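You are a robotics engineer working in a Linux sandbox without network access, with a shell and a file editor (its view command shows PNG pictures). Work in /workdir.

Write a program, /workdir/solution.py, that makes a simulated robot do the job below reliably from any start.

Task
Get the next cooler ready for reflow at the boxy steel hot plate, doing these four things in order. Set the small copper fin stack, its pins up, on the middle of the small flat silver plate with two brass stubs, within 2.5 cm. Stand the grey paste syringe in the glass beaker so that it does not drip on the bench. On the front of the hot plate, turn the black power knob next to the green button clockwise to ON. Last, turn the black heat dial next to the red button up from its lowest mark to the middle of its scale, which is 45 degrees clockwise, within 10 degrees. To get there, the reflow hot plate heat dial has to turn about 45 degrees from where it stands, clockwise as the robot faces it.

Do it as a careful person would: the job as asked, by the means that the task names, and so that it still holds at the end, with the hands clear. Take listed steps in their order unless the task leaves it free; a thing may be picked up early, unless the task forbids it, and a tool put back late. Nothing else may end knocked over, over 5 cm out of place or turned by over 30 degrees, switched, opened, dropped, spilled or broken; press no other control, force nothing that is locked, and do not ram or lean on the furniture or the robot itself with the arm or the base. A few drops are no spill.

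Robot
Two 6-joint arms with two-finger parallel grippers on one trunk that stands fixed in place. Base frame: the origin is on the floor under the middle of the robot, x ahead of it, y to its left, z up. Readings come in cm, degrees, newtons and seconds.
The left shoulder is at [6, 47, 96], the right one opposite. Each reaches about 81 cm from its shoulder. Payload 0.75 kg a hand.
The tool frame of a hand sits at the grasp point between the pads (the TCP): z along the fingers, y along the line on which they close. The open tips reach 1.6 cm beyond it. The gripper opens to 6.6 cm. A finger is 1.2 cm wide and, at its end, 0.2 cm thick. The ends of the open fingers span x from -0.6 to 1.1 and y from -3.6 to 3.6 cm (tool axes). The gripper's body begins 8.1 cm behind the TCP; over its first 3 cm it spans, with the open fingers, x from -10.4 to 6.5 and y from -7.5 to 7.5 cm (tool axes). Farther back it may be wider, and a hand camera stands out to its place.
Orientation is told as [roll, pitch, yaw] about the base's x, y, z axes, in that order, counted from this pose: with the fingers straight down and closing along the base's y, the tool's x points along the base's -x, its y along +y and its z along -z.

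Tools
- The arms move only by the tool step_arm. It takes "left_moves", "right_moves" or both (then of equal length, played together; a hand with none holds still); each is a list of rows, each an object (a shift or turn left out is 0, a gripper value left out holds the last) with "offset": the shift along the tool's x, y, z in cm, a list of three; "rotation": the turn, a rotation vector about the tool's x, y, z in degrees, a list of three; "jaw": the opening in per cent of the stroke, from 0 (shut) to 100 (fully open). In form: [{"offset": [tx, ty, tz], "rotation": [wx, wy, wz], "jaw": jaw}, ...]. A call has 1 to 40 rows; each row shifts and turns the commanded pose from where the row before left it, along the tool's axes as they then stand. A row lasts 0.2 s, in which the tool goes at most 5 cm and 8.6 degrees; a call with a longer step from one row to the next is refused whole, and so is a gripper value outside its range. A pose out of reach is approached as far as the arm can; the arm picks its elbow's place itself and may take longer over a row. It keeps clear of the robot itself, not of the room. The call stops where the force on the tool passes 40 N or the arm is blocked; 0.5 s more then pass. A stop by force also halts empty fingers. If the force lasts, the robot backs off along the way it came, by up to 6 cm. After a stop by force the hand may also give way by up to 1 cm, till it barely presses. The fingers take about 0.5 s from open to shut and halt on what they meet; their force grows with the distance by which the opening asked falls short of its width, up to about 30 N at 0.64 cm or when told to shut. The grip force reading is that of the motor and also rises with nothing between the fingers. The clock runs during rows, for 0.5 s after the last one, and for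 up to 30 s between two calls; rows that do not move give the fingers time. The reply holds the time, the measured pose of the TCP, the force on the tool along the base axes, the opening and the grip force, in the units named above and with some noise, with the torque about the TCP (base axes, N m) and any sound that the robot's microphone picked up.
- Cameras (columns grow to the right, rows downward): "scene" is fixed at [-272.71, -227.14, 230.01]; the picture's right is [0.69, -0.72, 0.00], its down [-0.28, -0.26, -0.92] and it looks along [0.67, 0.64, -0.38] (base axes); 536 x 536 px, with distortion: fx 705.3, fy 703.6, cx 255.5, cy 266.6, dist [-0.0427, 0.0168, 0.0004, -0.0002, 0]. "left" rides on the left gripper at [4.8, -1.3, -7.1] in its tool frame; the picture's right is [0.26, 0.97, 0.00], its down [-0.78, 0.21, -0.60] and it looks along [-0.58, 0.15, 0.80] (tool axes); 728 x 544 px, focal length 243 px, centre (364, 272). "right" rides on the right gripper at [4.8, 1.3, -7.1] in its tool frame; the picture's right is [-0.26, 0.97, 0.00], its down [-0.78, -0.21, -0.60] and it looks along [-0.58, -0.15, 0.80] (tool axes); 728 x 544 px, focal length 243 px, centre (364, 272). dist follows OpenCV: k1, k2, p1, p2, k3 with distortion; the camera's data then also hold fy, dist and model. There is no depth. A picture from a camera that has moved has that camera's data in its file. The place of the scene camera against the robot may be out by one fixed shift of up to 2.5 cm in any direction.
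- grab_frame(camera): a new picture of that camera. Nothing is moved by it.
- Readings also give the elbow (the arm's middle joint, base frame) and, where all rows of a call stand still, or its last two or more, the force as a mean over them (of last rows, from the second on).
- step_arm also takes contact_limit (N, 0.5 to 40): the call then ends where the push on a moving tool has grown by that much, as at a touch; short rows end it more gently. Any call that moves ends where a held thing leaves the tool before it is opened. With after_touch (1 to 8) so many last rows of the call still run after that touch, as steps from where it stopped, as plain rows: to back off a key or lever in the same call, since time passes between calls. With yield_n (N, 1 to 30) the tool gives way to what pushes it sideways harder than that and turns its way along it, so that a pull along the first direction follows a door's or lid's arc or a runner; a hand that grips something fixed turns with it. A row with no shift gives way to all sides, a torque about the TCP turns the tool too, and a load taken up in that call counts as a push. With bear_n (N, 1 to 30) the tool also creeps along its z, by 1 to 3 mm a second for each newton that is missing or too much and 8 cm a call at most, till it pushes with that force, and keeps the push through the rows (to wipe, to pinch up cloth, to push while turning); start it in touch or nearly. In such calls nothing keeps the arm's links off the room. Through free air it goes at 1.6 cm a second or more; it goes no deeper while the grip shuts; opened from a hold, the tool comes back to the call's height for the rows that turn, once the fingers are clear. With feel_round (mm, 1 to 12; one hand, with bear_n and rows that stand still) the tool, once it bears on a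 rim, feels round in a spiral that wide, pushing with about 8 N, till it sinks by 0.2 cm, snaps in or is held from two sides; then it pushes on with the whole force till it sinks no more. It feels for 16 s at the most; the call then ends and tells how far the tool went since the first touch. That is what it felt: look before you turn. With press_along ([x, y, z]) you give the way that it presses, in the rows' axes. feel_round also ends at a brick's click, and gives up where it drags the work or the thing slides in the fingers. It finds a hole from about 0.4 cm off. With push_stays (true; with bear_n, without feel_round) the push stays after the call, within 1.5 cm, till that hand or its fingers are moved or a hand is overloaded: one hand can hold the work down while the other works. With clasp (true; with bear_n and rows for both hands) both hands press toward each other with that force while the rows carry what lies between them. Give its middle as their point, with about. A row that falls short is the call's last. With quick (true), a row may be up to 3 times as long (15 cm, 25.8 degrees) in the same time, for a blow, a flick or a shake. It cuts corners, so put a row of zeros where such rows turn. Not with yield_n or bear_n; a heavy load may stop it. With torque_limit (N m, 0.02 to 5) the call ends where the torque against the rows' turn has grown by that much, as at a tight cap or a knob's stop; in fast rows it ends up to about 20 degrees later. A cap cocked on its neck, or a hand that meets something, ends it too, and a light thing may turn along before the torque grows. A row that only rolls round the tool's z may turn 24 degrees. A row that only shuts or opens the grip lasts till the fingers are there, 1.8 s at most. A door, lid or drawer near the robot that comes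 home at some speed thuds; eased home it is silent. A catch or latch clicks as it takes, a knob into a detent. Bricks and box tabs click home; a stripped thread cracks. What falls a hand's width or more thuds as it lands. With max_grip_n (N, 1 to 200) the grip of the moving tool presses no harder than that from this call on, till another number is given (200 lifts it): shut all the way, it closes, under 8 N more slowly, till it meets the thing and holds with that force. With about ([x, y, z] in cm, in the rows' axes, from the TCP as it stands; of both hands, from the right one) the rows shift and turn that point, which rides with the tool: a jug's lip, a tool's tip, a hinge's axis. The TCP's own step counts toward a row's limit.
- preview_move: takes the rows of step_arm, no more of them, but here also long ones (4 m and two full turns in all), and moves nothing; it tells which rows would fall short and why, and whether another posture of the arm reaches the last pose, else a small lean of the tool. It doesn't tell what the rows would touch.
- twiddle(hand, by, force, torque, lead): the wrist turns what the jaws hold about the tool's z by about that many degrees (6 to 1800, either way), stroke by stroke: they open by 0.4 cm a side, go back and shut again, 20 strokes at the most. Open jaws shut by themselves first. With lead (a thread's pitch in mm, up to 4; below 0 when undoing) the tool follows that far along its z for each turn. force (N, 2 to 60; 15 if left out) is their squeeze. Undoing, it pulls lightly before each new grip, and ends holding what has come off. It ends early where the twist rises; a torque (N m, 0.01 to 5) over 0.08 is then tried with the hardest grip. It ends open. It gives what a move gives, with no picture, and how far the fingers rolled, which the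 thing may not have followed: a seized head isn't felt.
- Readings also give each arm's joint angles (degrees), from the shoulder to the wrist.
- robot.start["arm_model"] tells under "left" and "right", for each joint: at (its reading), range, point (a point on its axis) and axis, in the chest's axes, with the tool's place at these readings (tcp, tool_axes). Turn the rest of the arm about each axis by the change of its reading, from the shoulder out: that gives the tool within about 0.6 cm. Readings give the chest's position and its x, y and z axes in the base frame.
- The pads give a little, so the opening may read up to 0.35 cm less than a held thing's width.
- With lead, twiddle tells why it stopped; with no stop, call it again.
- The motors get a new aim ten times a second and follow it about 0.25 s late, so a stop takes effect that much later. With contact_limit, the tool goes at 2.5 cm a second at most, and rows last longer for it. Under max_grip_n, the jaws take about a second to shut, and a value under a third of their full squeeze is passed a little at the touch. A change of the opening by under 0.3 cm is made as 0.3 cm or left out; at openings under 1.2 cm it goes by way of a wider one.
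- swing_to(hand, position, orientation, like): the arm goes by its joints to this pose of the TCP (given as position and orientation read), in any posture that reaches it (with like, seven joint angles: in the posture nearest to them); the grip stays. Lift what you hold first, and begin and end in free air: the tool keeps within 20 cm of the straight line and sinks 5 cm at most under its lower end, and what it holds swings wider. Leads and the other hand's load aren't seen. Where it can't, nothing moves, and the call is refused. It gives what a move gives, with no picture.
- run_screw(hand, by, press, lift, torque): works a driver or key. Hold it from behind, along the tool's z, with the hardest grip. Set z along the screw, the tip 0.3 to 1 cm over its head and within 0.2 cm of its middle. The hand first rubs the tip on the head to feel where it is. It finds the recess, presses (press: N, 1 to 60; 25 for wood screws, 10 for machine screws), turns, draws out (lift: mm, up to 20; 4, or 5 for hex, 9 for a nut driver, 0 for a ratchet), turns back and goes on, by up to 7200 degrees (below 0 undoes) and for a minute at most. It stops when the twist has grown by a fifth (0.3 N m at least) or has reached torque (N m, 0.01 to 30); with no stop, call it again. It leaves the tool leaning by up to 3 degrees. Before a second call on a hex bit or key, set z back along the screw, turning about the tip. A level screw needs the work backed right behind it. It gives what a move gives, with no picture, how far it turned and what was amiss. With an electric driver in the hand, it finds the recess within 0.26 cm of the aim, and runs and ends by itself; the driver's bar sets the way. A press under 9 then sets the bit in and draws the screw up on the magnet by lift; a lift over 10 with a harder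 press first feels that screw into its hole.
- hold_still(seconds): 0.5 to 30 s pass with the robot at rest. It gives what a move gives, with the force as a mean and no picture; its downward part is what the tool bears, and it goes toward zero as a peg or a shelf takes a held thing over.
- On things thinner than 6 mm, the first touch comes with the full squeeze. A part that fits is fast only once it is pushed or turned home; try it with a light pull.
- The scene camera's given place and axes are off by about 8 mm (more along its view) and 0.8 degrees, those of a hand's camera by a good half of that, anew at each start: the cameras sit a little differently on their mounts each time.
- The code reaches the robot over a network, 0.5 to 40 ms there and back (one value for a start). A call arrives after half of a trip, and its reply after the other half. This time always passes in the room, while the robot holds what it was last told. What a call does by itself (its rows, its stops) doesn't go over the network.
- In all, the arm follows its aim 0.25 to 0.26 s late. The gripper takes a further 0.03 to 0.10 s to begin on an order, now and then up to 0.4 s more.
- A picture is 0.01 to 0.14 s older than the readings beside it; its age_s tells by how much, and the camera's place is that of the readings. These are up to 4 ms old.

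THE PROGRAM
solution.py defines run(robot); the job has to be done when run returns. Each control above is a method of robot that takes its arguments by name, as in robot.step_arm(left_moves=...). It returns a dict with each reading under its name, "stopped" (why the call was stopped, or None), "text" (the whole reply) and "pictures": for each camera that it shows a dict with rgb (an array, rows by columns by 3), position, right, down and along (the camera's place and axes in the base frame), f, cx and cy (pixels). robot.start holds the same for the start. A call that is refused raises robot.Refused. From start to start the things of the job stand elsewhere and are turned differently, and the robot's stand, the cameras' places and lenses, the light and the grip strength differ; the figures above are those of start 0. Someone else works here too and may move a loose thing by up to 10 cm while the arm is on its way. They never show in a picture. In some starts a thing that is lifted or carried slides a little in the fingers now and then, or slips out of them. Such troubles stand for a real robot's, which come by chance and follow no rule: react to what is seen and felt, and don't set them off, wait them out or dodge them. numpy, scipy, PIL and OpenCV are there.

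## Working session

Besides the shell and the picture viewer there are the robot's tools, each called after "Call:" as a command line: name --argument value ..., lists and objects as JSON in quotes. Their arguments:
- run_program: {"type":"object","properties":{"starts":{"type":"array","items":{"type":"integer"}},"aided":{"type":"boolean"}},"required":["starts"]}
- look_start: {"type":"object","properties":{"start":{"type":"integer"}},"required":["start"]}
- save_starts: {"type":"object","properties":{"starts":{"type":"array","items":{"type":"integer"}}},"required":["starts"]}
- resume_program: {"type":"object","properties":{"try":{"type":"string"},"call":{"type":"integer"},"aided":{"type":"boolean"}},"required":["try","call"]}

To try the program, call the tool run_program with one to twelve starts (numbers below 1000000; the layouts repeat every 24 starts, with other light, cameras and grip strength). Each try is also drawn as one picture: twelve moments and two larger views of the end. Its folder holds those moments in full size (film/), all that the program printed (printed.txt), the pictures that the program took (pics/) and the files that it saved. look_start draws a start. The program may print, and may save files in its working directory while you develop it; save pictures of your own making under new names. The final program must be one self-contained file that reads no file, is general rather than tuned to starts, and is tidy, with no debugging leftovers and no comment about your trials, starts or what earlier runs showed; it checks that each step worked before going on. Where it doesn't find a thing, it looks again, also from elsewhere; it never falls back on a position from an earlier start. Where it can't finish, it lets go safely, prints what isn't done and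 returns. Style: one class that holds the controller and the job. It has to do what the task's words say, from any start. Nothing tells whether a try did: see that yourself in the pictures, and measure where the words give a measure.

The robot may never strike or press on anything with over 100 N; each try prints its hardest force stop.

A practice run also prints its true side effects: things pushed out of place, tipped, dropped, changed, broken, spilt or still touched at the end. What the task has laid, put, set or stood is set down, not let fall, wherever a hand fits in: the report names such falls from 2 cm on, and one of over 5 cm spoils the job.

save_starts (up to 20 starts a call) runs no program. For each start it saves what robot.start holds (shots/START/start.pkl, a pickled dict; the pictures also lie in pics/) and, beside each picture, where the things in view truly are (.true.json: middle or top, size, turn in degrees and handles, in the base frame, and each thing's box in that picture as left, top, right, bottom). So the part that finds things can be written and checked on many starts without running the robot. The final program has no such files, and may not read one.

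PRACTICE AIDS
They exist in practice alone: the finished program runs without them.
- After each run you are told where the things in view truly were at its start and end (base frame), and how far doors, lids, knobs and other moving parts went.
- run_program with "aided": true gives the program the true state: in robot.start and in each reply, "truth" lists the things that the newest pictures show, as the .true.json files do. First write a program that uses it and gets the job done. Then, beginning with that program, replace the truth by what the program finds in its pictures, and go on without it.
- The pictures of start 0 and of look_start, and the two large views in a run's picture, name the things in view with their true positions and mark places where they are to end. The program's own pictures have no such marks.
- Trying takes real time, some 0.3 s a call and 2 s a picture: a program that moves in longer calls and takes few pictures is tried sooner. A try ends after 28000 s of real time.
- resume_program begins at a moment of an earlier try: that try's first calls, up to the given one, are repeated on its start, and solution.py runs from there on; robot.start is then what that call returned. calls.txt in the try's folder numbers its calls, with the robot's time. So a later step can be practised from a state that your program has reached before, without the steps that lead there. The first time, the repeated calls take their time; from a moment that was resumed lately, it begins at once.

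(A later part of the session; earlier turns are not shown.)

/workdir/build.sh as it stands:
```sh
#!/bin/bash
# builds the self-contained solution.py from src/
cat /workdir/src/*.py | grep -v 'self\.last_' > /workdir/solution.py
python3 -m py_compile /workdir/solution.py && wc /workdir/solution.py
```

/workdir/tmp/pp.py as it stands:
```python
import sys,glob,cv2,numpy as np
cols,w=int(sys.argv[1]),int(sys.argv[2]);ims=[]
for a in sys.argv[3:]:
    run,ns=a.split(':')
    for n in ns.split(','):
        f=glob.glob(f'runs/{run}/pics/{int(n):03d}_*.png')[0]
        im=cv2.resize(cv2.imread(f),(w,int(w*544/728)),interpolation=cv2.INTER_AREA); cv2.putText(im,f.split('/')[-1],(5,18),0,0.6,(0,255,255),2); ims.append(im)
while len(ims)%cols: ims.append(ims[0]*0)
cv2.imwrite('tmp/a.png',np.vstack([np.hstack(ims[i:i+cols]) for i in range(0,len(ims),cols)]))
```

View /workdir/runs/041_start148/film.png

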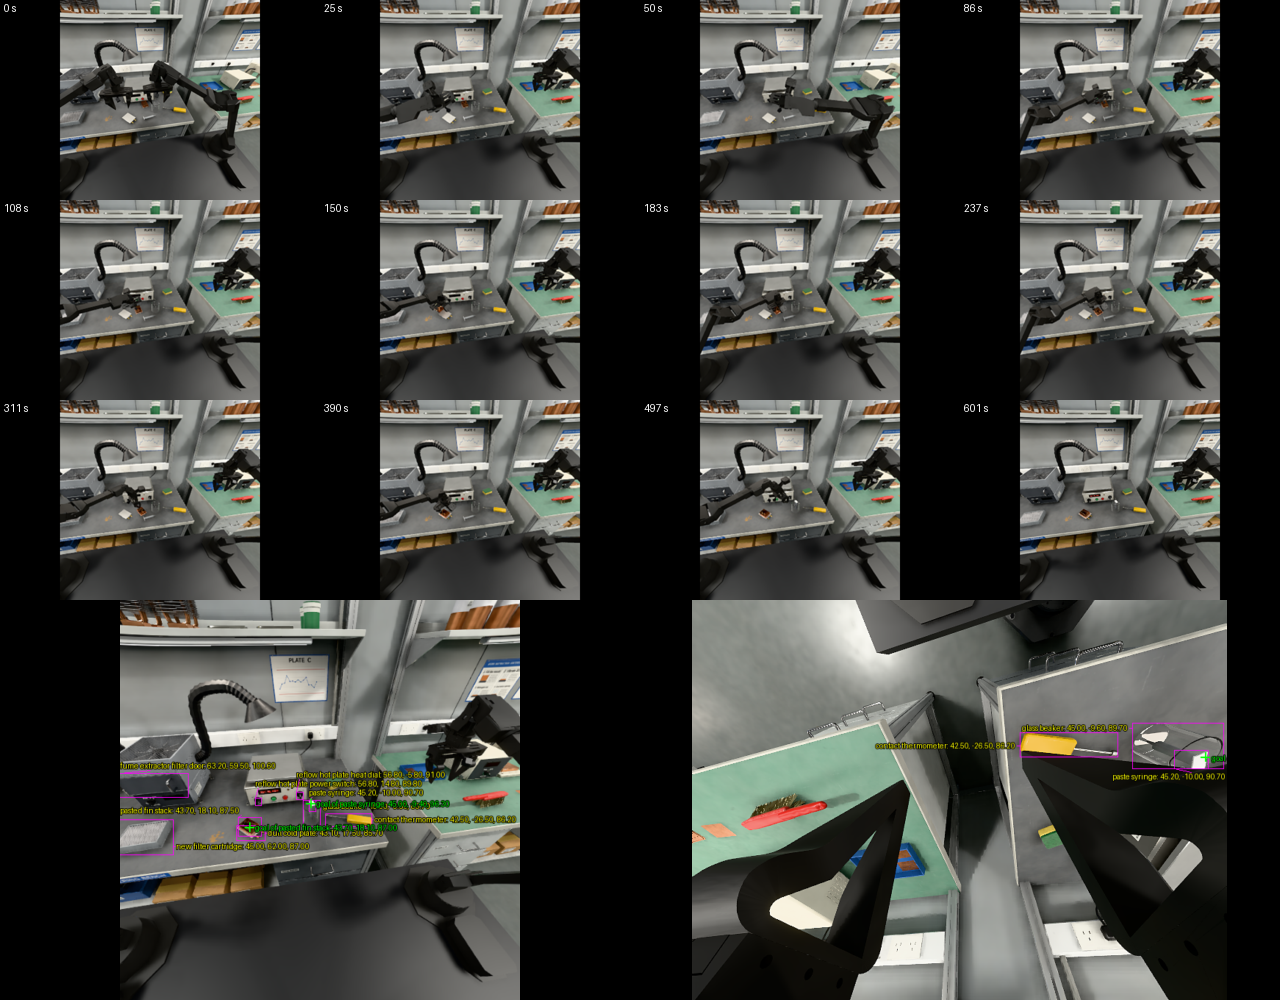

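```bash
cd /workdir && cat tmp/sol_full.py; cat lg.sh; wc -l devjob.py; sed -n 1,140p devjob.py; cp tmp/sol_full.py solution.py; ls runs/041_start145/pics/*.png | tail -12
```

```text
exec(open('/workdir/devjob.py').read())
def run(robot):
    j=Dev(robot)
    try: j.run()
    finally: j.save()
#!/bin/bash
# lg.sh run from to : compact log
awk -v a=$2 -v b=$3 '$1>=a && $1<=b' /workdir/runs/$1/log.txt | grep -v ' route \|   off \| snap ' | sed -E 's/ z \[[^]]*\]//; s/ F \[[^]]*\]//; s/ q \[[^]]*\]//; s/ M [-0-9.]+//; s/ t [0-9.]+//; s/ +/ /g; s/\[ /[/g; s/ \]/]/g' | cut -c1-${4:-170}
87 devjob.py
import sys,pickle,time,glob,os,traceback
exec(''.join(open(f).read() for f in sorted(glob.glob('/workdir/src/*.py'))))
np.set_printoptions(linewidth=200,suppress=True,precision=2)
NAMES={STACK:'pasted fin stack',PLATE:'dull cold plate',SYRINGE:'paste syringe',BEAKER:'glass beaker'}
def fmt(a):
    if isinstance(a,np.ndarray): return str(a.round(1)) if a.ndim<2 else 'P'+str(a[:3,3].round(1))
    return '%.1f'%a if isinstance(a,float) else str(a)
class Dev(Job):
    watch=STACK
    def drive(s,hand,path,pace,**k):
        ok=super().drive(hand,path,pace,**k);s.log('   off',(s.tool(hand)-s.tool(hand,path[-1]))[:3,3],'dq',(s.joints(hand)-path[-1]).round(1));return ok
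    def __init__(s,robot,state=None):
        s.f=open('log.txt','w');s.steps=[];s.pics=[];s.truth={};s.n=0;s.t0=time.time();s.was={};s.carrying=None;s.drift=0
        if state:
            s.__dict__.update(pickle.load(open(state,'rb')));s.robot=robot;s.reading.update(robot.start);s.views=[SimpleNamespace(**v) for v in s.views]
        else: super().__init__(robot)
        s.eat(robot.start)
    def eat(s,r):
        for t in r.get('truth') or []: s.truth[t['name']]=t
    def log(s,*a): print(s.n,*a,file=s.f,flush=True)
    def say(s,*a): s.log('##',*a);print(s.n,*a)
    def centre(s,name):
        t=s.truth.get(NAMES[name]);k=s.truth.get('reflow hot plate power switch')
        return np.array(t['centre'])-np.array(k['pivot'])+[0,9.8,4.8] if t and k else np.full(3,np.nan)
    def true(s,name):
        if name in KNOBS: return s.truth.get('reflow hot plate '+('power switch' if name[0]=='p' else name),{}).get('now')
        t=s.truth.get(NAMES[name]);c=s.centre(name)
        if not t: return c
        if name==PLATE: c[:2]-=.9*np.array([np.cos(np.radians(t['yaw'])),np.sin(np.radians(t['yaw']))])
        return np.r_[c[:2],t['yaw']] if name in(PLATE,BEAKER) else np.r_[c,t['yaw'],t.get('tilt',0)]
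    def step(s,hand,rows):
        try: return super().step(hand,rows)
        finally:
            ok=not s.reading['stopped'];s.n+=1;s.eat(s.reading);T=s.tool(hand);extra=[]
            if s.held[hand] is not None:
                sk=THINGS[s.watch].skin;c=(sk.min(0)+sk.max(0))/2;A=np.linalg.lstsq(np.c_[sk,np.ones(len(sk))],s.held[hand],rcond=None)[0]
                d=carry(inv(T),[s.centre(s.watch)])[0]-np.r_[c,1]@A;extra=['inhand',d]
                if s.carrying is not None and norm(d-s.carrying)>.45 and T[2,3]<26: s.say('in-hand jump',s.watch,fmt(s.carrying),fmt(d),'z %.1f'%T[2,3])
                s.carrying=d
            else: s.carrying=None
            s.log(hand,len(rows),'p',T[:3,3],'z',T[:3,2],'q',s.joints(hand).round(1),'F',s.reading[hand+'_ft_force'],'M',s.reading[hand+'_torque'][0],'w',s.width(hand),s.reading[hand+'_finger_force'],'t',s.reading['clock'],'' if ok else s.reading['stopped'],'S',s.true(s.watch),*extra,*[l for l in s.reading['text'].split('\n') if any(w in l.lower() for w in('sound','click','thud','microphone'))])
            if not ok: s.say('STOP',s.reading['stopped'][:50],fmt(T))
            for n in NAMES:
                c=s.centre(n)
                if n in s.was and norm(c-s.was[n])>(2.5 if n==s.watch else .25) and not(n==s.watch and s.held[hand] is not None): s.say('moved',n,fmt(s.was[n]),fmt(c),'hand',fmt(T))
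                s.was[n]=c
    def snap(s,hand):
        rb=s.robot;r=rb.grab_frame(camera=hand);s.n+=1;s.eat(r)
        s.robot=SimpleNamespace(grab_frame=lambda camera:r);v=super().snap(hand);s.robot=rb;v.n=s.n
        s.pics.append(dict(n=s.n,h=hand,pic={k:x for k,x in r['pictures'][hand].items() if k!='rgb'},jpg=cv2.imencode('.jpg',np.asarray(r['pictures'][hand]['rgb']),[1,97])[1],read={k:x for k,x in s.reading.items() if k not in('pictures','truth')},truth=dict(s.truth),load=s.held[hand],errors={h:e.copy() for h,e in s.errors.items()},stand=s.stand.copy(),places={k:p.copy() for k,p in s.places.items()}))
        s.log('snap',hand);return v
    def find(s,name,views,w):
        p=super().find(name,views,w);t=s.true(name)
        s.log('find',name,[v.n for v in views][-3:],p,'true',t,[round(float(x[0]),2) for x in s.last_fits])
        if p is None or norm(p[:2]-t[:2])>.8: s.say('find',name,len(views),fmt(p),'true',fmt(t),'%.2f'%max(x[0] for x in s.last_fits))
        return p
    def find_pointer(s,name,view):
        a=super().find_pointer(name,view);(s.say if a is None or s.true(name) is not None and abs(a-s.true(name))>2.5 else s.log)('pointer',fmt(a),'true',s.true(name),*map(fmt,s.last_pointer));return a
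    def find_flange(s,views):
        a=super().find_flange(views);s.say('flange',fmt(a),'%.2f'%s.last_contrast,'true',fmt(s.true(SYRINGE)));return a
    def hold_by_barrel(s,*a):
        h=super().hold_by_barrel(*a);(s.log if h is None else s.say)('hold',*map(fmt,s.last_slide));return h
    def hold_by_flange(s,*a):
        h=super().hold_by_flange(*a);s.say('hold flange',h is not None,*map(fmt,s.last_slide),'true',fmt(s.true(SYRINGE)),'beaker',fmt(s.true(BEAKER)));return h
    def route(s,hand,goal):
        r=super().route(hand,goal);(s.say if s.last_short>1.2 else s.log)('route',len(r),'short',round(s.last_short,2));return r
    def carry_plan(s,name,*a):
        p=super().carry_plan(name,*a);s.say('plan',name,*map(fmt,p or []),fmt(s.last_cost));return p
    def drag_stack(s,*a): s.say('drag',a[0],fmt(a[2]));super().drag_stack(*a)
    def twist(s,name,hand,hold,a,b):
        c=s.last_cost;r=super().twist(name,hand,hold,a,b);s.say('twist',name,hand,'%.0f-%.0f cost %.1f ->'%(a,b,c),s.true(name),r);return r
    def push(s,name,hand,hold,a,b):
        c=s.last_cost;r=super().push(name,hand,hold,a,b);s.say('push',name,hand,'%.0f-%.0f cost %.1f ->'%(a,b,c),s.true(name),r);return r
    def lose(s,name,hand): s.say('SLIP',name,fmt(s.tool(hand)));super().lose(name,hand);s.say('fell to',fmt(s.true(name)))
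    def slide(s,hand,pose,*a):
        ok=super().slide(hand,pose,*a)
        if not ok: s.log('slide short',fmt(s.tool(hand)),fmt(pose))
        return ok
    def set_stack(s): s.watch=STACK;s.state('stack.pkl');super().set_stack();s.say('stack off by %.1f'%norm(s.true(STACK)[:2]-s.true(PLATE)[:2]))
    def stand_syringe(s): s.watch=SYRINGE;s.state('syringe.pkl');super().stand_syringe()
    def turn_knob(s,name,*a,**k): s.watch=name;s.state(name.split()[0]+'.pkl');super().turn_knob(name,*a,**k)
    def state(s,name):
        d={k:v for k,v in s.__dict__.items() if k not in('robot','f','pics','t0','steps')};d['reading']={k:v for k,v in s.reading.items() if k!='pictures'}
        d['views']=[{k:getattr(v,k) for k in('hand','joints','marks')} for v in s.views]
        pickle.dump(d,open(name,'wb'));s.log('## state',name)
    def save(s):
        pickle.dump(dict(pics=s.pics,mount=s.mount,optics=s.optics,errors=s.errors,stand=s.stand),open('pics.pkl','wb'));s.say('real %.0f s, cpu %.0f, clock %.0f, %d MB'%(time.time()-s.t0,time.process_time(),s.reading['clock'],__import__('resource').getrusage(0).ru_maxrss/1000))
runs/041_start145/pics/122_right.png
runs/041_start145/pics/126_right.png
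runs/041_start145/pics/145_right.png
runs/041_start145/pics/148_right.png
runs/041_start145/pics/167_right.png
runs/041_start145/pics/170_right.png
runs/041_start145/pics/175_left.png
runs/041_start145/pics/196_left.png
runs/041_start145/pics/199_left.png
runs/041_start145/pics/220_left.png
runs/041_start145/pics/225_right.png
runs/041_start145/pics/248_right.png
```

Call:
run_program --starts '[148]' --aided true

```text
start 148: the program ran to its end; ended at 393 s after 207 calls; force stops 1, the hardest at 40 N; side effects: none; picture: runs/042_start148/film.png
truly, at the start (base frame, cm): pasted fin stack middle [53.9, 0.1, 86.1], turned 15.0 degrees; dull cold plate middle [38.3, 13.7, 85.7], turned -132.0 degrees; paste syringe middle [37.4, -3.3, 85.9], turned -79.0 degrees; glass beaker middle [45.0, -9.6, 89.7], turned 90.0 degrees; reflow hot plate power switch middle [56.8, 14.8, 89.8], turned to 0.0 degrees (shut 0.0, open 90.0); reflow hot plate heat dial middle [56.8, -5.8, 91.0], turned to 0.0 degrees (shut 0.0, open 90.0); contact thermometer middle [42.5, -26.5, 86.2], turned 70.0 degrees; reflow hot plate stop button middle [57.3, 1.6, 89.8], slid to -0.0 (shut 0.0, open 0.4); reflow hot plate start button middle [57.3, 7.3, 89.8], slid to -0.0 (shut 0.0, open 0.4)
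truly, at the end (base frame, cm): pasted fin stack middle [38.3, 14.9, 87.5], turned 48.0 degrees; dull cold plate middle [38.3, 13.7, 85.7], turned -132.0 degrees; paste syringe middle [44.7, -8.8, 90.7], turned -58.0 degrees; glass beaker middle [45.0, -9.5, 89.7], turned 90.0 degrees; reflow hot plate power switch middle [56.8, 14.8, 89.8], turned to 90.0 degrees (shut 0.0, open 90.0); reflow hot plate heat dial middle [56.8, -5.8, 91.0], turned to 46.4 degrees (shut 0.0, open 90.0); contact thermometer middle [42.5, -26.5, 86.2], turned 70.0 degrees; new filter cartridge middle [45.0, 62.0, 87.0], turned -87.0 degrees; fume extractor filter door middle [63.2, 59.5, 100.6], turned to 0.0 degrees (shut 0.0, open 110.0)
truly, parts that move: reflow hot plate power switch turns from 0 (shut) to 90 (open) degrees: 0 at the start, 0 to 90 on the way, 90 at the end; reflow hot plate heat dial turns from 0 (shut) to 90 (open) degrees: 0 at the start, 0 to 46.4 on the way, 46.4 at the end; reflow hot plate stop button slides from 0 (shut) to 4 (open) mm: -0 at the start, -0 to -0 on the way, -0 at the end; reflow hot plate start button slides from 0 (shut) to 4 (open) mm: -0 at the start, -0 to -0 on the way, -0 at the end; fume extractor filter door turns from 0 (shut) to 110 (open) degrees: 0 at the start, 0 to 0 on the way, 0 at the end; soldering bench solder drawer slides from 0 (shut) to 384 (open) mm: 0 at the start, 0 to 0 on the way, 0 at the end
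46 drag left P[-6.7  6.7  0. ]
69 plan fin stack left 18 None 0.2
102 stack off by 0.8
106 plan syringe right 58 None 3.4
152 flange [-13.3 -11.8  10.7] 0.67 true [-13.2 -13.8   5.7 -58.   69. ]
171 twist power knob left 28-92 cost 3.7 -> 90.0 True
177 pointer None true 0.0
At 354 s a move was stopped in row 1 (right hand): the force on the tool passed its limit at 40 N (the readings are from after the stop); the commanded pose is now the measured one.
190 STOP stopped in row 1 (right hand): the force on the to P[ -3.2 -10.8   6.7]
200 twist heat dial right 36-45 cost 12.6 -> 46.4 True
202 pointer None true 46.4
207 real 403 s, cpu 131, clock 393, 254 MB
```

```bash
cd /workdir && ./build.sh && awk '$1>=172 && $1<=203' runs/042_start148/log.txt | cut -c1-230 | sed -E 's/ +/ /g; s/\[ /[/g; s/ \]/]/g'; python3 tmp/pp.py 2 640 041_start145:167,170
```

```text
 1584  9786 82173 /workdir/solution.py
172 left 1 p [-7.91 6.69 7.5] z [0.86 0.38 -0.35] q [59.4 42.2 77.3 -79.1 72.8 66.8] F [9.1, -13.8, -6.8] M 0.01 w 6.61 0.1 t 320.3 S 90.0
173 snap left
173 pointer 90.2 true 90.0 0.79327965 0.7 [0.1 -0. 90.2] [0.1 -0.]
173 ## state heat.pkl
173 route 2 short 0.0
174 left 25 p [-29.97 41.35 32.58] z [0. -0.04 -1.] q [1.2 -23.3 91.2 -0.8 111. 1.4] F [10.2, -1.1, 9.5] M 0.06 w 6.61 0.0 t 331.5 S 0.0
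174 off [-0.23 -0.22 0.22] dq [1.2 -0.9 0.2 -0.8 -0.4 1.4]
174 route 2 short 0.0
175 right 32 p [-5.58 -11.02 12.58] z [0.38 0.01 -0.92] q [46.2 48. 33.4 -15. 82. -157.] F [-23.2, -23.8, -8.1] M 0.08 w 6.58 0.1 t 339.0 S 0.0
175 off [-0.06 -0.09 -0.06] dq [0. 0.4 -0.7 -0.1 0.9 -0.1]
176 right 1 p [-5.51 -10.98 12.57] z [0.38 0.01 -0.92] q [46.1 48.4 32.8 -14.9 82.2 -157.1] F [-22.7, -23.8, -8.3] M 0.01 w 6.58 0.0 t 339.7 S 0.0
177 snap right
177 ## pointer None true 0.0
178 right 2 p [-5.43 -11.02 12.55] z [0.38 0.01 -0.92] q [46. 48.5 32.6 -14.7 82.2 -157.1] F [-1.7, -0.3, 2.2] M -0.29 w 3.98 0.1 t 343.8 S 0.0
179 right 2 p [-5.14 -10.92 11.6] z [0.38 0.01 -0.92] q [45.9 49.4 32.7 -14.8 81.3 -157.1] F [-6.9, -5.8, 1.8] M -0.28 w 3.98 0.0 t 344.7 S 0.0
179 off [-0.08 0.07 -0.05] dq [0.1 0.3 -0.5 -0. 0.4 -0.]
180 right 1 p [-4.55 -10.84 10.88] z [0.39 0.02 -0.92] q [45.5 49.8 33.5 -14.7 79.2 -157.2] F [4.1, 4.9, 8.2] M -0.23 w 3.98 0.0 t 345.5 S 0.0
180 off [0.13 0.11 0.13] dq [-0. 0.4 -0.9 0.1 0.2 -0.3]
181 right 1 p [-4.34 -10.93 9.35] z [0.38 0.01 -0.92] q [45.4 50.9 34.2 -15. 78.2 -156.9] F [-13.7, -13.7, -2.1] M 0.08 w 3.98 0.1 t 346.3 S 0.0
181 off [-0.03 -0.01 -0.5] dq [0.1 0.3 0.4 -0.2 -0.3 0.1]
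182 right 1 p [-4.07 -11.1 8.77] z [0.38 0.01 -0.93] q [45. 51.7 33.7 -14.8 78.3 -157.] F [-22.4, -20.9, -3.4] M -0.33 w 3.98 0.2 t 347.1 S 0.0
182 off [-0.13 -0.22 -0.17] dq [-0.1 0.2 -0.2 0. 0.9 -0.1]
183 right 1 p [-3.46 -10.71 8.16] z [0.4 0.03 -0.92] q [44.8 52.2 34.1 -14.8 75.7 -156.9] F [4.5, 4.5, 5.3] M -0.25 w 3.98 0.1 t 348.0 S 0.0
183 off [0.1 0.13 0.12] dq [-0. -0.2 0.3 0. -0.7 0.1]
184 right 1 p [-3.44 -10.67 7.89] z [0.4 0.03 -0.92] q [44.8 52.3 34.5 -14.7 75.2 -157.] F [-3.4, -0.8, 1.5] M 0.2 w 3.98 0.0 t 348.8 S 0.0
184 off [0.13 0.17 -0.15] dq [-0. 0.1 0.2 0.1 -0.8 -0.]
185 right 1 p [-3.66 -11.05 7.52] z [0.39 0.01 -0.92] q [44.8 52.3 35. -15. 76. -156.8] F [-17.8, -17.5, -3.8] M 0.28 w 3.98 0.0 t 349.5 S 0.0
185 off [-0.09 -0.21 -0.51] dq [-0. -0. 0.9 -0.2 -0.2 0.1]
186 right 1 p [-3.47 -10.87 8.44] z [0.39 0.02 -0.92] q [44.8 52.7 32.7 -15. 77.2 -157.] F [4.1, 6.0, 4.6] M -0.28 w 3.98 0.1 t 350.3 S 0.0
186 off [0.09 -0.03 0.41] dq [-0. 0.4 -1.4 -0.1 1. -0.1]
187 right 1 p [-3.55 -10.86 7.77] z [0.39 0.02 -0.92] q [44.8 52.6 34. -14.9 76.2 -156.9] F [9.0, 8.6, 5.5] M -0.33 w 3.98 0.0 t 351.0 S 0.0
187 off [0.02 -0.02 -0.26] dq [-0. -0. 0.6 -0.1 -0.5 0.2]
188 right 1 p [-3.59 -10.9 7.75] z [0.39 0.01 -0.92] q [44.8 52.5 34.2 -14.9 76.2 -156.9] F [-9.1, -10.3, -4.2] M 0.14 w 3.98 0.0 t 351.8 S 0.0
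188 off [-0.02 -0.06 -0.28] dq [-0. -0.1 0.8 -0. -0.5 0.2]
189 right 2 p [-3.58 -10.84 6.56] z [0.38 0.01 -0.93] q [44.8 53.6 34.2 -14.6 75.8 -157.3] F [-21.8, -20.5, -3.0] M -0.26 w 3.98 0.0 t 352.7 S 0.0
189 off [-0.41 -0.02 -0.56] dq [0.2 -0. 0.9 0.2 0.1 -0.2]
190 right 1 p [-3.24 -10.83 6.69] z [0.38 0.01 -0.92] q [44.5 54.3 32.7 -14.4 76.2 -157.] F [1.9, 1.6, 0.9] M 0.14 w 4.0 0.0 t 353.9 stopped in row 1 (right hand): the force on the tool passed its limit at 40 N (the
190 ## STOP stopped in row 1 (right hand): the force on the to P[-3.2 -10.8 6.7]
190 off [-0.07 -0.01 -0.43] dq [-0.1 0.7 -0.6 0.4 0.6 0.1]
191 right 2 p [-3.26 -11.06 6.75] z [0.38 0.01 -0.93] q [44.4 54. 33.2 -14.4 76.3 -156.4] F [4.3, 4.6, 5.4] M -0.07 w 1.18 32.9 t 355.1 S 37.4
192 right 5 p [-3.24 -11.2 6.72] z [0.37 0.15 -0.92] q [42.1 46.6 47.6 -8. 63.3 -155.9] F [27.0, 25.5, -1.8] M -0.33 w 1.18 33.4 t 356.6 S 46.2
192 off [0.02 -0. 0.02] dq [-0. 0.5 -1. 0.1 1. -0.1]
193 right 1 p [-3.24 -11.2 6.72] z [0.37 0.15 -0.92] q [42.1 46.5 47.9 -8. 63. -155.8] F [26.5, 24.3, -1.2] M -0.39 w 1.18 32.9 t 357.4 S 46.4
194 right 2 p [-3.23 -11.15 7.19] z [0.38 0.16 -0.91] q [42.1 46. 48. -8. 62.9 -156.6] F [3.3, 1.7, -7.7] M 0.13 w 3.98 0.0 t 358.5 S 46.4
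195 right 2 p [-3.54 -11.18 9.08] z [0.39 0.17 -0.91] q [42.3 43.9 48.5 -8. 63.5 -156.7] F [25.4, 22.5, 0.4] M 0.28 w 3.98 0.1 t 359.4 S 46.4
195 off [0.26 0.21 0.52] dq [-0. 0. -0.8 -0. -0.2 -0.1]
196 right 1 p [-3.92 -11.47 8.71] z [0.38 0.16 -0.91] q [42.4 43.6 49.4 -8. 64.1 -156.6] F [13.6, 12.1, -3.2] M 0.1 w 3.98 0.1 t 360.2 S 46.4
196 off [-0.12 -0.09 0.16] dq [0. -0.3 0.2 0. 0.3 -0.1]
197 right 2 p [-4.3 -11.49 9.7] z [0.38 0.16 -0.91] q [42.6 42.3 50. -7.9 64.6 -156.6] F [25.0, 21.7, 1.5] M 0.28 w 3.98 0.0 t 361.1 S 46.4
197 off [0.07 0.14 -0.23] dq [0. 0.4 -0.3 0.1 -0.2 -0.1]
198 right 2 p [-5.01 -11.84 11.31] z [0.38 0.16 -0.91] q [42.8 39.8 51.4 -8. 65.5 -156.4] F [23.7, 19.9, 2.5] M 0.34 w 3.98 0.1 t 362.1 S 46.4
198 off [-0.07 0.02 0.02] dq [0. -0.3 0.5 0. -0.3 -0.]
199 right 2 p [-5.59 -12.12 12.68] z [0.38 0.16 -0.91] q [43. 38. 52. -8. 66.9 -156.4] F [20.3, 17.0, -0.2] M 0.31 w 3.98 0.0 t 363.2 S 46.4
199 off [-0.1 -0.02 0.02] dq [0. -0.3 0.5 0.1 -0.2 -0.]
200 right 2 p [-5.59 -12.21 12.68] z [0.38 0.15 -0.91] q [43.1 38.1 51.8 -8.4 67.2 -155.8] F [14.8, 13.4, -1.5] M 0.34 w 6.58 0.0 t 364.4 S 46.4
200 ## twist heat dial right 36-45 cost 12.6 -> 46.4 True
201 right 1 p [-5.6 -12.21 12.7] z [0.38 0.15 -0.91] q [43.1 38.1 51.8 -8.4 67.3 -155.8] F [14.4, 13.1, -1.3] M 0.33 w 6.58 0.1 t 365.1 S 46.4
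202 snap right
202 ## pointer None true 46.4
202 route 1 short 0.0
203 right 29 p [-29.4 -51.96 32.11] z [-0. -0.02 -1.] q [0.3 -21.7 90.4 -0.1 111. -0.3] F [11.0, 1.0, 10.0] M 0.0 w 6.58 0.0 t 375.9 S 46.4
203 off [0.49 0.09 -0.02] dq [0.3 0.7 -0.5 -0.1 -0.4 -0.3]
203 route 1 short 0.0
```

View /workdir/tmp/a.png

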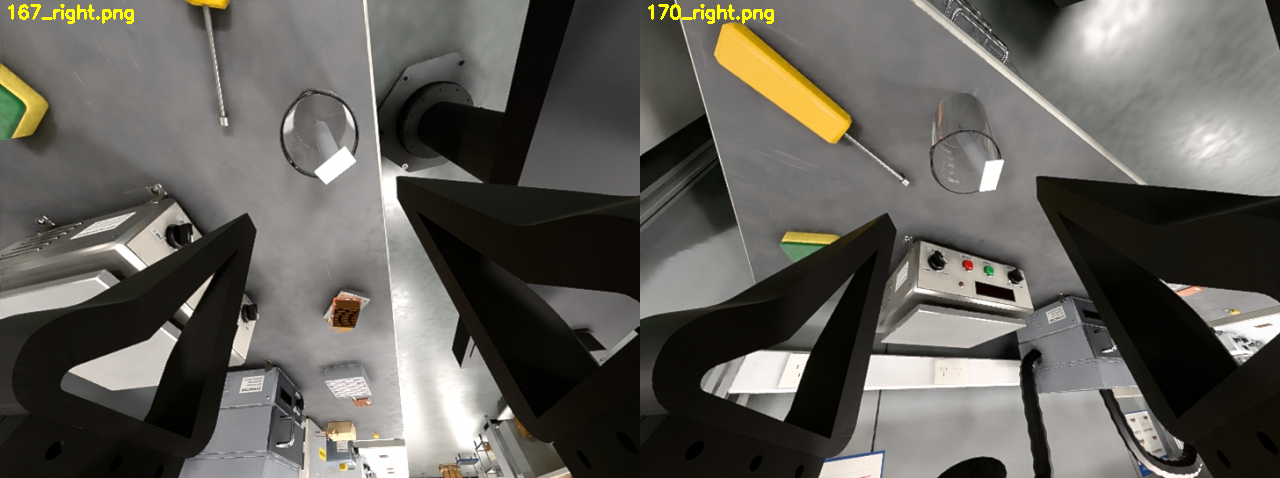

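Call:
run_program --starts '[152,153,154,155,156,157,158,159]'

```text
start 152: the program ran to its end; ended at 264 s after 176 calls; force stops 0; side effects: none; picture: runs/043_start152/film.png
truly, at the start (base frame, cm): pasted fin stack middle [54.9, 33.4, 86.1], turned 0.0 degrees; dull cold plate middle [55.1, 44.6, 85.7], turned 166.0 degrees; paste syringe middle [44.9, 36.5, 85.9], turned 79.0 degrees; glass beaker middle [39.3, 19.5, 89.7], turned 175.0 degrees; force stand middle [-143.1, 17.2, 97.5], turned -90.0 degrees; reflow hot plate power switch middle [61.8, 39.8, 89.8], turned to 0.0 degrees (shut 0.0, open 90.0); reflow hot plate heat dial middle [61.8, 19.2, 91.0], turned to 0.0 degrees (shut 0.0, open 90.0); hand brush middle [47.0, -72.0, 88.9], turned -85.0 degrees
truly, at the end (base frame, cm): pasted fin stack middle [55.8, 44.2, 87.5], turned -15.0 degrees; dull cold plate middle [55.1, 44.6, 85.7], turned 166.0 degrees; glass beaker middle [39.2, 19.5, 89.7], turned 175.0 degrees; force stand middle [-143.1, 17.2, 97.5], turned -90.0 degrees; reflow hot plate power switch middle [61.8, 39.8, 89.8], turned to 90.0 degrees (shut 0.0, open 90.0); reflow hot plate heat dial middle [61.8, 19.2, 91.0], turned to 44.8 degrees (shut 0.0, open 90.0); hand brush middle [47.0, -72.0, 88.9], turned -85.0 degrees
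truly, parts that move: reflow hot plate power switch turns from 0 (shut) to 90 (open) degrees: 0 at the start, 0 to 90 on the way, 90 at the end; reflow hot plate heat dial turns from 0 (shut) to 90 (open) degrees: 0 at the start, 0 to 44.8 on the way, 44.8 at the end; reflow hot plate stop button slides from 0 (shut) to 4 (open) mm: -0 at the start, -0 to -0 on the way, -0 at the end; reflow hot plate start button slides from 0 (shut) to 4 (open) mm: -0 at the start, -0 to -0 on the way, -0 at the end; soldering bench solder drawer slides from 0 (shut) to 384 (open) mm: 0 at the start, 0 to 0 on the way, 0 at the end; fume extractor filter door turns from 0 (shut) to 110 (open) degrees: 0 at the start, 0 to 0 on the way, 0 at the end

start 153: the program ran to its end; ended at 436 s after 251 calls; force stops 1, the hardest at 57 N; side effects: none; picture: runs/043_start153/film.png
truly, at the start (base frame, cm): pasted fin stack middle [54.3, 9.9, 86.1], turned -179.0 degrees; dull cold plate middle [40.1, 20.4, 85.7], turned 157.0 degrees; paste syringe middle [37.3, 12.2, 85.9], turned 5.0 degrees; glass beaker middle [43.4, -9.5, 89.7], turned -94.0 degrees; reflow hot plate power switch middle [56.8, 14.8, 89.8], turned to 0.0 degrees (shut 0.0, open 90.0); reflow hot plate heat dial middle [56.8, -5.8, 91.0], turned to 0.0 degrees (shut 0.0, open 90.0); reflow hot plate stop button middle [57.3, 1.6, 89.8], slid to -0.0 (shut 0.0, open 0.4); contact thermometer middle [42.5, -26.5, 86.2], turned 70.0 degrees; reflow hot plate start button middle [57.3, 7.2, 89.8], slid to -0.0 (shut 0.0, open 0.4)
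truly, at the end (base frame, cm): pasted fin stack middle [41.1, 20.0, 87.5], turned 171.0 degrees; dull cold plate middle [40.1, 20.3, 85.7], turned 157.0 degrees; paste syringe middle [43.9, -10.2, 90.7], turned -119.0 degrees; glass beaker middle [43.4, -9.3, 89.7], turned -93.0 degrees; reflow hot plate power switch middle [56.8, 14.8, 89.8], turned to 90.0 degrees (shut 0.0, open 90.0); reflow hot plate heat dial middle [56.8, -5.8, 91.0], turned to 45.8 degrees (shut 0.0, open 90.0); contact thermometer middle [42.5, -26.5, 86.2], turned 70.0 degrees; new filter cartridge middle [45.0, 62.0, 87.0], turned -87.0 degrees; fume extractor filter door middle [63.2, 59.5, 100.6], turned to 0.0 degrees (shut 0.0, open 110.0)
truly, parts that move: reflow hot plate power switch turns from 0 (shut) to 90 (open) degrees: 0 at the start, 0 to 90 on the way, 90 at the end; reflow hot plate heat dial turns from 0 (shut) to 90 (open) degrees: 0 at the start, 0 to 45.8 on the way, 45.8 at the end; reflow hot plate stop button slides from 0 (shut) to 4 (open) mm: -0 at the start, -0 to -0 on the way, -0 at the end; reflow hot plate start button slides from 0 (shut) to 4 (open) mm: -0 at the start, -0 to -0 on the way, -0 at the end; fume extractor filter door turns from 0 (shut) to 110 (open) degrees: 0 at the start, 0 to 0 on the way, 0 at the end; soldering bench solder drawer slides from 0 (shut) to 384 (open) mm: 0 at the start, 0 to 0 on the way, 0 at the end
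At 364 s a move was stopped in row 1 (left hand): the force on the tool passed its limit at 57 N (the readings are from after the stop); the commanded pose is now the measured one.

start 154: the program ran to its end; ended at 334 s after 195 calls; force stops 0; side effects: none; picture: runs/043_start154/film.png
truly, at the start (base frame, cm): pasted fin stack middle [51.8, -1.5, 86.1], turned -54.0 degrees; dull cold plate middle [56.7, 13.1, 85.7], turned 129.0 degrees; paste syringe middle [40.7, 1.0, 85.9], turned 121.0 degrees; glass beaker middle [38.5, -21.7, 89.7], turned -83.0 degrees; reflow hot plate power switch middle [61.8, -0.2, 89.8], turned to 0.0 degrees (shut 0.0, open 90.0); reflow hot plate heat dial middle [61.8, -20.8, 91.0], turned to 0.0 degrees (shut 0.0, open 90.0); reflow hot plate stop button middle [62.3, -13.4, 89.8], slid to -0.0 (shut 0.0, open 0.4); reflow hot plate start button middle [62.3, -7.8, 89.8], slid to -0.0 (shut 0.0, open 0.4); contact thermometer middle [52.0, -33.6, 86.2], turned 70.0 degrees
truly, at the end (base frame, cm): pasted fin stack middle [57.2, 12.4, 87.5], turned -52.0 degrees; dull cold plate middle [56.7, 13.1, 85.7], turned 129.0 degrees; paste syringe middle [38.8, -22.7, 90.7], turned 132.0 degrees; glass beaker middle [38.5, -21.7, 89.7], turned -83.0 degrees; reflow hot plate power switch middle [61.8, -0.2, 89.8], turned to 90.0 degrees (shut 0.0, open 90.0); reflow hot plate heat dial middle [61.8, -20.8, 91.0], turned to 44.4 degrees (shut 0.0, open 90.0); new filter cartridge middle [50.0, 47.0, 87.0], turned -87.0 degrees; contact thermometer middle [52.0, -33.6, 86.2], turned 70.0 degrees; fume extractor filter door middle [68.2, 44.5, 100.6], turned to 0.0 degrees (shut 0.0, open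 110.0)
truly, parts that move: reflow hot plate power switch turns from 0 (shut) to 90 (open) degrees: 0 at the start, 0 to 90 on the way, 90 at the end; reflow hot plate heat dial turns from 0 (shut) to 90 (open) degrees: 0 at the start, 0 to 44.4 on the way, 44.4 at the end; reflow hot plate stop button slides from 0 (shut) to 4 (open) mm: -0 at the start, -0 to -0 on the way, -0 at the end; reflow hot plate start button slides from 0 (shut) to 4 (open) mm: -0 at the start, -0 to -0 on the way, -0 at the end; fume extractor filter door turns from 0 (shut) to 110 (open) degrees: 0 at the start, 0 to 0 on the way, 0 at the end; fume extractor power switch turns from 0 (shut) to 90 (open) degrees: 0 at the start, 0 to 0 on the way, 0 at the end; soldering bench solder drawer slides from 0 (shut) to 384 (open) mm: 0 at the start, 0 to 0 on the way, 0 at the end; fume extractor fan turns from 0 (shut) to 360 (open) degrees: 0 at the start, 0 to 0 on the way, 0 at the end

start 155: the program ran to its end; ended at 354 s after 199 calls; force stops 1, the hardest at 40 N; side effects: none; picture: runs/043_start155/film.png
truly, at the start (base frame, cm): pasted fin stack middle [50.1, 1.4, 86.1], turned -114.0 degrees; dull cold plate middle [38.5, 12.0, 85.7], turned 171.0 degrees; paste syringe middle [35.6, -4.7, 85.9], turned -47.0 degrees; glass beaker middle [34.4, -20.9, 89.7], turned 27.0 degrees; force stand middle [-148.1, -17.8, 97.5], turned -90.0 degrees; reflow hot plate power switch middle [56.8, 4.8, 89.8], turned to 0.0 degrees (shut 0.0, open 90.0); reflow hot plate heat dial middle [56.8, -15.8, 91.0], turned to 0.0 degrees (shut 0.0, open 90.0); contact thermometer middle [49.4, -28.6, 86.2], turned 70.0 degrees; reflow hot plate stop button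 middle [57.4, -8.4, 89.8], slid to -0.0 (shut 0.0, open 0.4); reflow hot plate start button middle [57.4, -2.7, 89.8], slid to -0.0 (shut 0.0, open 0.4)
truly, at the end (base frame, cm): pasted fin stack middle [39.3, 12.0, 87.5], turned -130.0 degrees; dull cold plate middle [38.5, 11.9, 85.7], turned 171.0 degrees; paste syringe middle [34.2, -20.5, 90.7], turned 6.0 degrees; glass beaker middle [34.4, -20.9, 89.7], turned 27.0 degrees; force stand middle [-148.1, -17.8, 97.5], turned -90.0 degrees; reflow hot plate power switch middle [56.8, 4.8, 89.8], turned to 90.0 degrees (shut 0.0, open 90.0); reflow hot plate heat dial middle [56.8, -15.8, 91.0], turned to 45.3 degrees (shut 0.0, open 90.0); new filter cartridge middle [45.0, 52.0, 87.0], turned -87.0 degrees; contact thermometer middle [49.4, -28.6, 86.2], turned 70.0 degrees; fume extractor filter door middle [63.2, 49.5, 100.6], turned to 0.0 degrees (shut 0.0, open 110.0); fume extractor power switch middle [62.8, 56.0, 91.0], turned to 0.0 degrees (shut 0.0, open 90.0)
truly, parts that move: reflow hot plate power switch turns from 0 (shut) to 90 (open) degrees: 0 at the start, 0 to 90 on the way, 90 at the end; reflow hot plate heat dial turns from 0 (shut) to 90 (open) degrees: 0 at the start, 0 to 45.3 on the way, 45.3 at the end; reflow hot plate stop button slides from 0 (shut) to 4 (open) mm: -0 at the start, -0 to -0 on the way, -0 at the end; reflow hot plate start button slides from 0 (shut) to 4 (open) mm: -0 at the start, -0 to -0 on the way, -0 at the end; fume extractor filter door turns from 0 (shut) to 110 (open) degrees: 0 at the start, 0 to 0 on the way, 0 at the end; fume extractor power switch turns from 0 (shut) to 90 (open) degrees: 0 at the start, 0 to 0 on the way, 0 at the end; soldering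 bench solder drawer slides from 0 (shut) to 384 (open) mm: 0 at the start, 0 to 0 on the way, 0 at the end
At 299 s a move was stopped in row 14 (left hand): the force on the tool passed its limit at 40 N (the readings are from after the stop); the commanded pose is now the measured one.

start 156: the program ran to its end; ended at 342 s after 192 calls; force stops 0; side effects: none; picture: runs/043_start156/film.png
truly, at the start (base frame, cm): pasted fin stack middle [49.8, -21.8, 86.1], turned -80.0 degrees; dull cold plate middle [51.4, 4.6, 85.7], turned -27.0 degrees; paste syringe middle [34.8, -10.9, 85.9], turned 63.0 degrees; glass beaker middle [31.6, -35.5, 89.7], turned -174.0 degrees; reflow hot plate power switch middle [56.8, 4.8, 89.8], turned to 0.0 degrees (shut 0.0, open 90.0); reflow hot plate heat dial middle [56.8, -15.8, 91.0], turned to 0.0 degrees (shut 0.0, open 90.0); contact thermometer middle [42.5, -38.2, 86.2], turned 70.0 degrees; new filter cartridge middle [45.0, 52.0, 87.0], turned -87.0 degrees; fume extractor filter door middle [63.2, 49.5, 100.6], turned to 0.0 degrees (shut 0.0, open 110.0); reflow hot plate stop button middle [57.3, -8.4, 89.8], slid to -0.0 (shut 0.0, open 0.4); fume extractor power switch middle [62.8, 56.0, 91.0], turned to 0.0 degrees (shut 0.0, open 90.0); reflow hot plate start button middle [57.3, -2.8, 89.8], slid to -0.0 (shut 0.0, open 0.4)
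truly, at the end (base frame, cm): pasted fin stack middle [50.3, 4.3, 87.5], turned -145.0 degrees; dull cold plate middle [51.2, 4.5, 85.7], turned -25.0 degrees; paste syringe middle [30.7, -34.9, 90.7], turned -66.0 degrees; glass beaker middle [31.6, -35.5, 89.7], turned -174.0 degrees; reflow hot plate power switch middle [56.8, 4.8, 89.8], turned to 90.0 degrees (shut 0.0, open 90.0); reflow hot plate heat dial middle [56.8, -15.8, 91.0], turned to 44.6 degrees (shut 0.0, open 90.0); contact thermometer middle [42.5, -38.2, 86.2], turned 70.0 degrees; new filter cartridge middle [45.0, 52.0, 87.0], turned -87.0 degrees; fume extractor filter door middle [63.2, 49.5, 100.6], turned to 0.0 degrees (shut 0.0, open 110.0); fume extractor power switch middle [62.8, 56.0, 91.0], turned to 0.0 degrees (shut 0.0, open 90.0)
truly, parts that move: reflow hot plate power switch turns from 0 (shut) to 90 (open) degrees: 0 at the start, 0 to 90 on the way, 90 at the end; reflow hot plate heat dial turns from 0 (shut) to 90 (open) degrees: 0 at the start, 0 to 44.7 on the way, 44.6 at the end; fume extractor filter door turns from 0 (shut) to 110 (open) degrees: 0 at the start, 0 to 0 on the way, 0 at the end; reflow hot plate stop button slides from 0 (shut) to 4 (open) mm: -0 at the start, -0 to -0 on the way, -0 at the end; fume extractor power switch turns from 0 (shut) to 90 (open) degrees: 0 at the start, 0 to 0 on the way, 0 at the end; reflow hot plate start button slides from 0 (shut) to 4 (open) mm: -0 at the start, -0 to -0 on the way, -0 at the end; soldering bench solder drawer slides from 0 (shut) to 384 (open) mm: 0 at the start, 0 to 0 on the way, 0 at the end; soldering bench fins drawer slides from 0 (shut) to 384 (open) mm: 0 at the start, 0 to 0 on the way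, 0 at the end

start 157: the program ran to its end; ended at 394 s after 210 calls; force stops 0; side effects: none; picture: runs/043_start157/film.png
truly, at the start (base frame, cm): pasted fin stack middle [50.3, 0.3, 86.1], turned 153.0 degrees; dull cold plate middle [41.0, 17.5, 85.7], turned -104.0 degrees; paste syringe middle [39.0, 3.3, 85.9], turned -85.0 degrees; glass beaker middle [42.3, -14.5, 89.7], turned -104.0 degrees; reflow hot plate power switch middle [56.8, 4.8, 89.8], turned to 0.0 degrees (shut 0.0, open 90.0); reflow hot plate heat dial middle [56.8, -15.8, 91.0], turned to 0.0 degrees (shut 0.0, open 90.0); contact thermometer middle [42.5, -31.8, 86.2], turned 70.0 degrees; reflow hot plate stop button middle [57.3, -8.4, 89.8], slid to -0.0 (shut 0.0, open 0.4); reflow hot plate start button middle [57.3, -2.8, 89.8], slid to -0.0 (shut 0.0, open 0.4)
truly, at the end (base frame, cm): pasted fin stack middle [41.4, 18.2, 87.5], turned 76.0 degrees; dull cold plate middle [41.0, 17.5, 85.7], turned -104.0 degrees; paste syringe middle [42.6, -14.8, 90.7], turned -122.0 degrees; glass beaker middle [42.2, -14.4, 89.7], turned -105.0 degrees; reflow hot plate power switch middle [56.8, 4.8, 89.8], turned to 90.0 degrees (shut 0.0, open 90.0); reflow hot plate heat dial middle [56.8, -15.8, 91.0], turned to 45.3 degrees (shut 0.0, open 90.0); new filter cartridge middle [45.0, 52.0, 87.0], turned -87.0 degrees; contact thermometer middle [42.5, -31.8, 86.2], turned 70.0 degrees; fume extractor filter door middle [63.2, 49.5, 100.6], turned to 0.0 degrees (shut 0.0, open 110.0); fume extractor power switch middle [62.8, 56.0, 91.0], turned to 0.0 degrees (shut 0.0, open 90.0)
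truly, parts that move: reflow hot plate power switch turns from 0 (shut) to 90 (open) degrees: 0 at the start, 0 to 90 on the way, 90 at the end; reflow hot plate heat dial turns from 0 (shut) to 90 (open) degrees: 0 at the start, 0 to 45.3 on the way, 45.3 at the end; reflow hot plate stop button slides from 0 (shut) to 4 (open) mm: -0 at the start, -0 to -0 on the way, -0 at the end; reflow hot plate start button slides from 0 (shut) to 4 (open) mm: -0 at the start, -0 to -0 on the way, -0 at the end; fume extractor filter door turns from 0 (shut) to 110 (open) degrees: 0 at the start, 0 to 0 on the way, 0 at the end; fume extractor power switch turns from 0 (shut) to 90 (open) degrees: 0 at the start, 0 to 0 on the way, 0 at the end; soldering bench solder drawer slides from 0 (shut) to 384 (open) mm: 0 at the start, 0 to 0 on the way, 0 at the end; fume extractor fan turns from 0 (shut) to 360 (open) degrees: 0 at the start, 0 to 0 on the way, 0 at the end

start 158: the program ran to its end; ended at 363 s after 194 calls; force stops 0; side effects: none; picture: runs/043_start158/film.png
truly, at the start (base frame, cm): pasted fin stack middle [51.8, -12.9, 86.1], turned -69.0 degrees; dull cold plate middle [40.1, 13.7, 85.7], turned -130.0 degrees; paste syringe middle [36.5, -1.1, 85.9], turned -57.0 degrees; glass beaker middle [35.3, -15.7, 89.7], turned -156.0 degrees; reflow hot plate power switch middle [56.8, 4.8, 89.8], turned to 0.0 degrees (shut 0.0, open 90.0); reflow hot plate heat dial middle [56.8, -15.8, 91.0], turned to 0.0 degrees (shut 0.0, open 90.0); contact thermometer middle [42.5, -33.5, 86.2], turned 70.0 degrees; reflow hot plate stop button middle [57.3, -8.4, 89.8], slid to -0.0 (shut 0.0, open 0.4); reflow hot plate start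 button middle [57.3, -2.8, 89.8], slid to -0.0 (shut 0.0, open 0.4)
truly, at the end (base frame, cm): pasted fin stack middle [40.8, 14.3, 87.5], turned -128.0 degrees; dull cold plate middle [40.1, 13.7, 85.7], turned -130.0 degrees; paste syringe middle [34.7, -15.1, 90.7], turned -62.0 degrees; glass beaker middle [35.3, -15.7, 89.7], turned -157.0 degrees; reflow hot plate power switch middle [56.8, 4.8, 89.8], turned to 90.0 degrees (shut 0.0, open 90.0); reflow hot plate heat dial middle [56.8, -15.8, 91.0], turned to 45.6 degrees (shut 0.0, open 90.0); contact thermometer middle [42.5, -33.5, 86.2], turned 70.0 degrees; new filter cartridge middle [45.0, 52.0, 87.0], turned -87.0 degrees; fume extractor filter door middle [63.2, 49.5, 100.6], turned to 0.0 degrees (shut 0.0, open 110.0); fume extractor power switch middle [62.8, 56.0, 91.0], turned to 0.0 degrees (shut 0.0, open 90.0)
truly, parts that move: reflow hot plate power switch turns from 0 (shut) to 90 (open) degrees: 0 at the start, 0 to 90 on the way, 90 at the end; reflow hot plate heat dial turns from 0 (shut) to 90 (open) degrees: 0 at the start, 0 to 45.6 on the way, 45.6 at the end; reflow hot plate stop button slides from 0 (shut) to 4 (open) mm: -0 at the start, -0 to -0 on the way, -0 at the end; reflow hot plate start button slides from 0 (shut) to 4 (open) mm: -0 at the start, -0 to -0 on the way, -0 at the end; fume extractor filter door turns from 0 (shut) to 110 (open) degrees: 0 at the start, 0 to 0 on the way, 0 at the end; fume extractor power switch turns from 0 (shut) to 90 (open) degrees: 0 at the start, 0 to 0 on the way, 0 at the end; soldering bench solder drawer slides from 0 (shut) to 384 (open) mm: 0 at the start, 0 to 0 on the way, 0 at the end

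start 159: the program ran to its end; ended at 368 s after 223 calls; force stops 0; side effects: none; picture: runs/043_start159/film.png
truly, at the start (base frame, cm): pasted fin stack middle [60.9, -6.4, 86.1], turned 145.0 degrees; dull cold plate middle [52.9, 5.9, 85.7], turned 17.0 degrees; paste syringe middle [63.8, -20.2, 85.9], turned -106.0 degrees; glass beaker middle [44.7, -23.5, 89.7], turned -68.0 degrees; force stand middle [-138.1, -27.8, 97.5], turned -90.0 degrees; reflow hot plate power switch middle [66.8, -5.2, 89.8], turned to 0.0 degrees (shut 0.0, open 90.0); reflow hot plate heat dial middle [66.8, -25.8, 91.0], turned to 0.0 degrees (shut 0.0, open 90.0); contact thermometer middle [62.0, -38.6, 86.2], turned 70.0 degrees; reflow hot plate stop button middle [67.3, -18.4, 89.8], slid to -0.0 (shut 0.0, open 0.4); reflow hot plate start button middle [67.3, -12.8, 89.8], slid to -0.0 (shut 0.0, open 0.4)
truly, at the end (base frame, cm): pasted fin stack middle [52.1, 5.5, 87.5], turned -164.0 degrees; dull cold plate middle [52.9, 5.9, 85.7], turned 17.0 degrees; paste syringe middle [44.0, -23.4, 90.7], turned -60.0 degrees; glass beaker middle [44.7, -23.5, 89.7], turned -68.0 degrees; force stand middle [-138.1, -27.8, 97.5], turned -90.0 degrees; reflow hot plate power switch middle [66.8, -5.2, 89.8], turned to 90.0 degrees (shut 0.0, open 90.0); reflow hot plate heat dial middle [66.8, -25.8, 91.0], turned to 46.9 degrees (shut 0.0, open 90.0); new filter cartridge middle [55.0, 42.0, 87.0], turned -87.0 degrees; contact thermometer middle [62.0, -38.6, 86.2], turned 70.0 degrees
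truly, parts that move: reflow hot plate power switch turns from 0 (shut) to 90 (open) degrees: 0 at the start, 0 to 90 on the way, 90 at the end; reflow hot plate heat dial turns from 0 (shut) to 90 (open) degrees: 0 at the start, 0 to 46.9 on the way, 46.9 at the end; reflow hot plate stop button slides from 0 (shut) to 4 (open) mm: -0 at the start, -0 to -0 on the way, -0 at the end; reflow hot plate start button slides from 0 (shut) to 4 (open) mm: -0 at the start, -0 to -0 on the way, -0 at the end; fume extractor filter door turns from 0 (shut) to 110 (open) degrees: 0 at the start, 0 to 0 on the way, 0 at the end; soldering bench solder drawer slides from 0 (shut) to 384 (open) mm: 0 at the start, 0 to 0 on the way, 0 at the end
```

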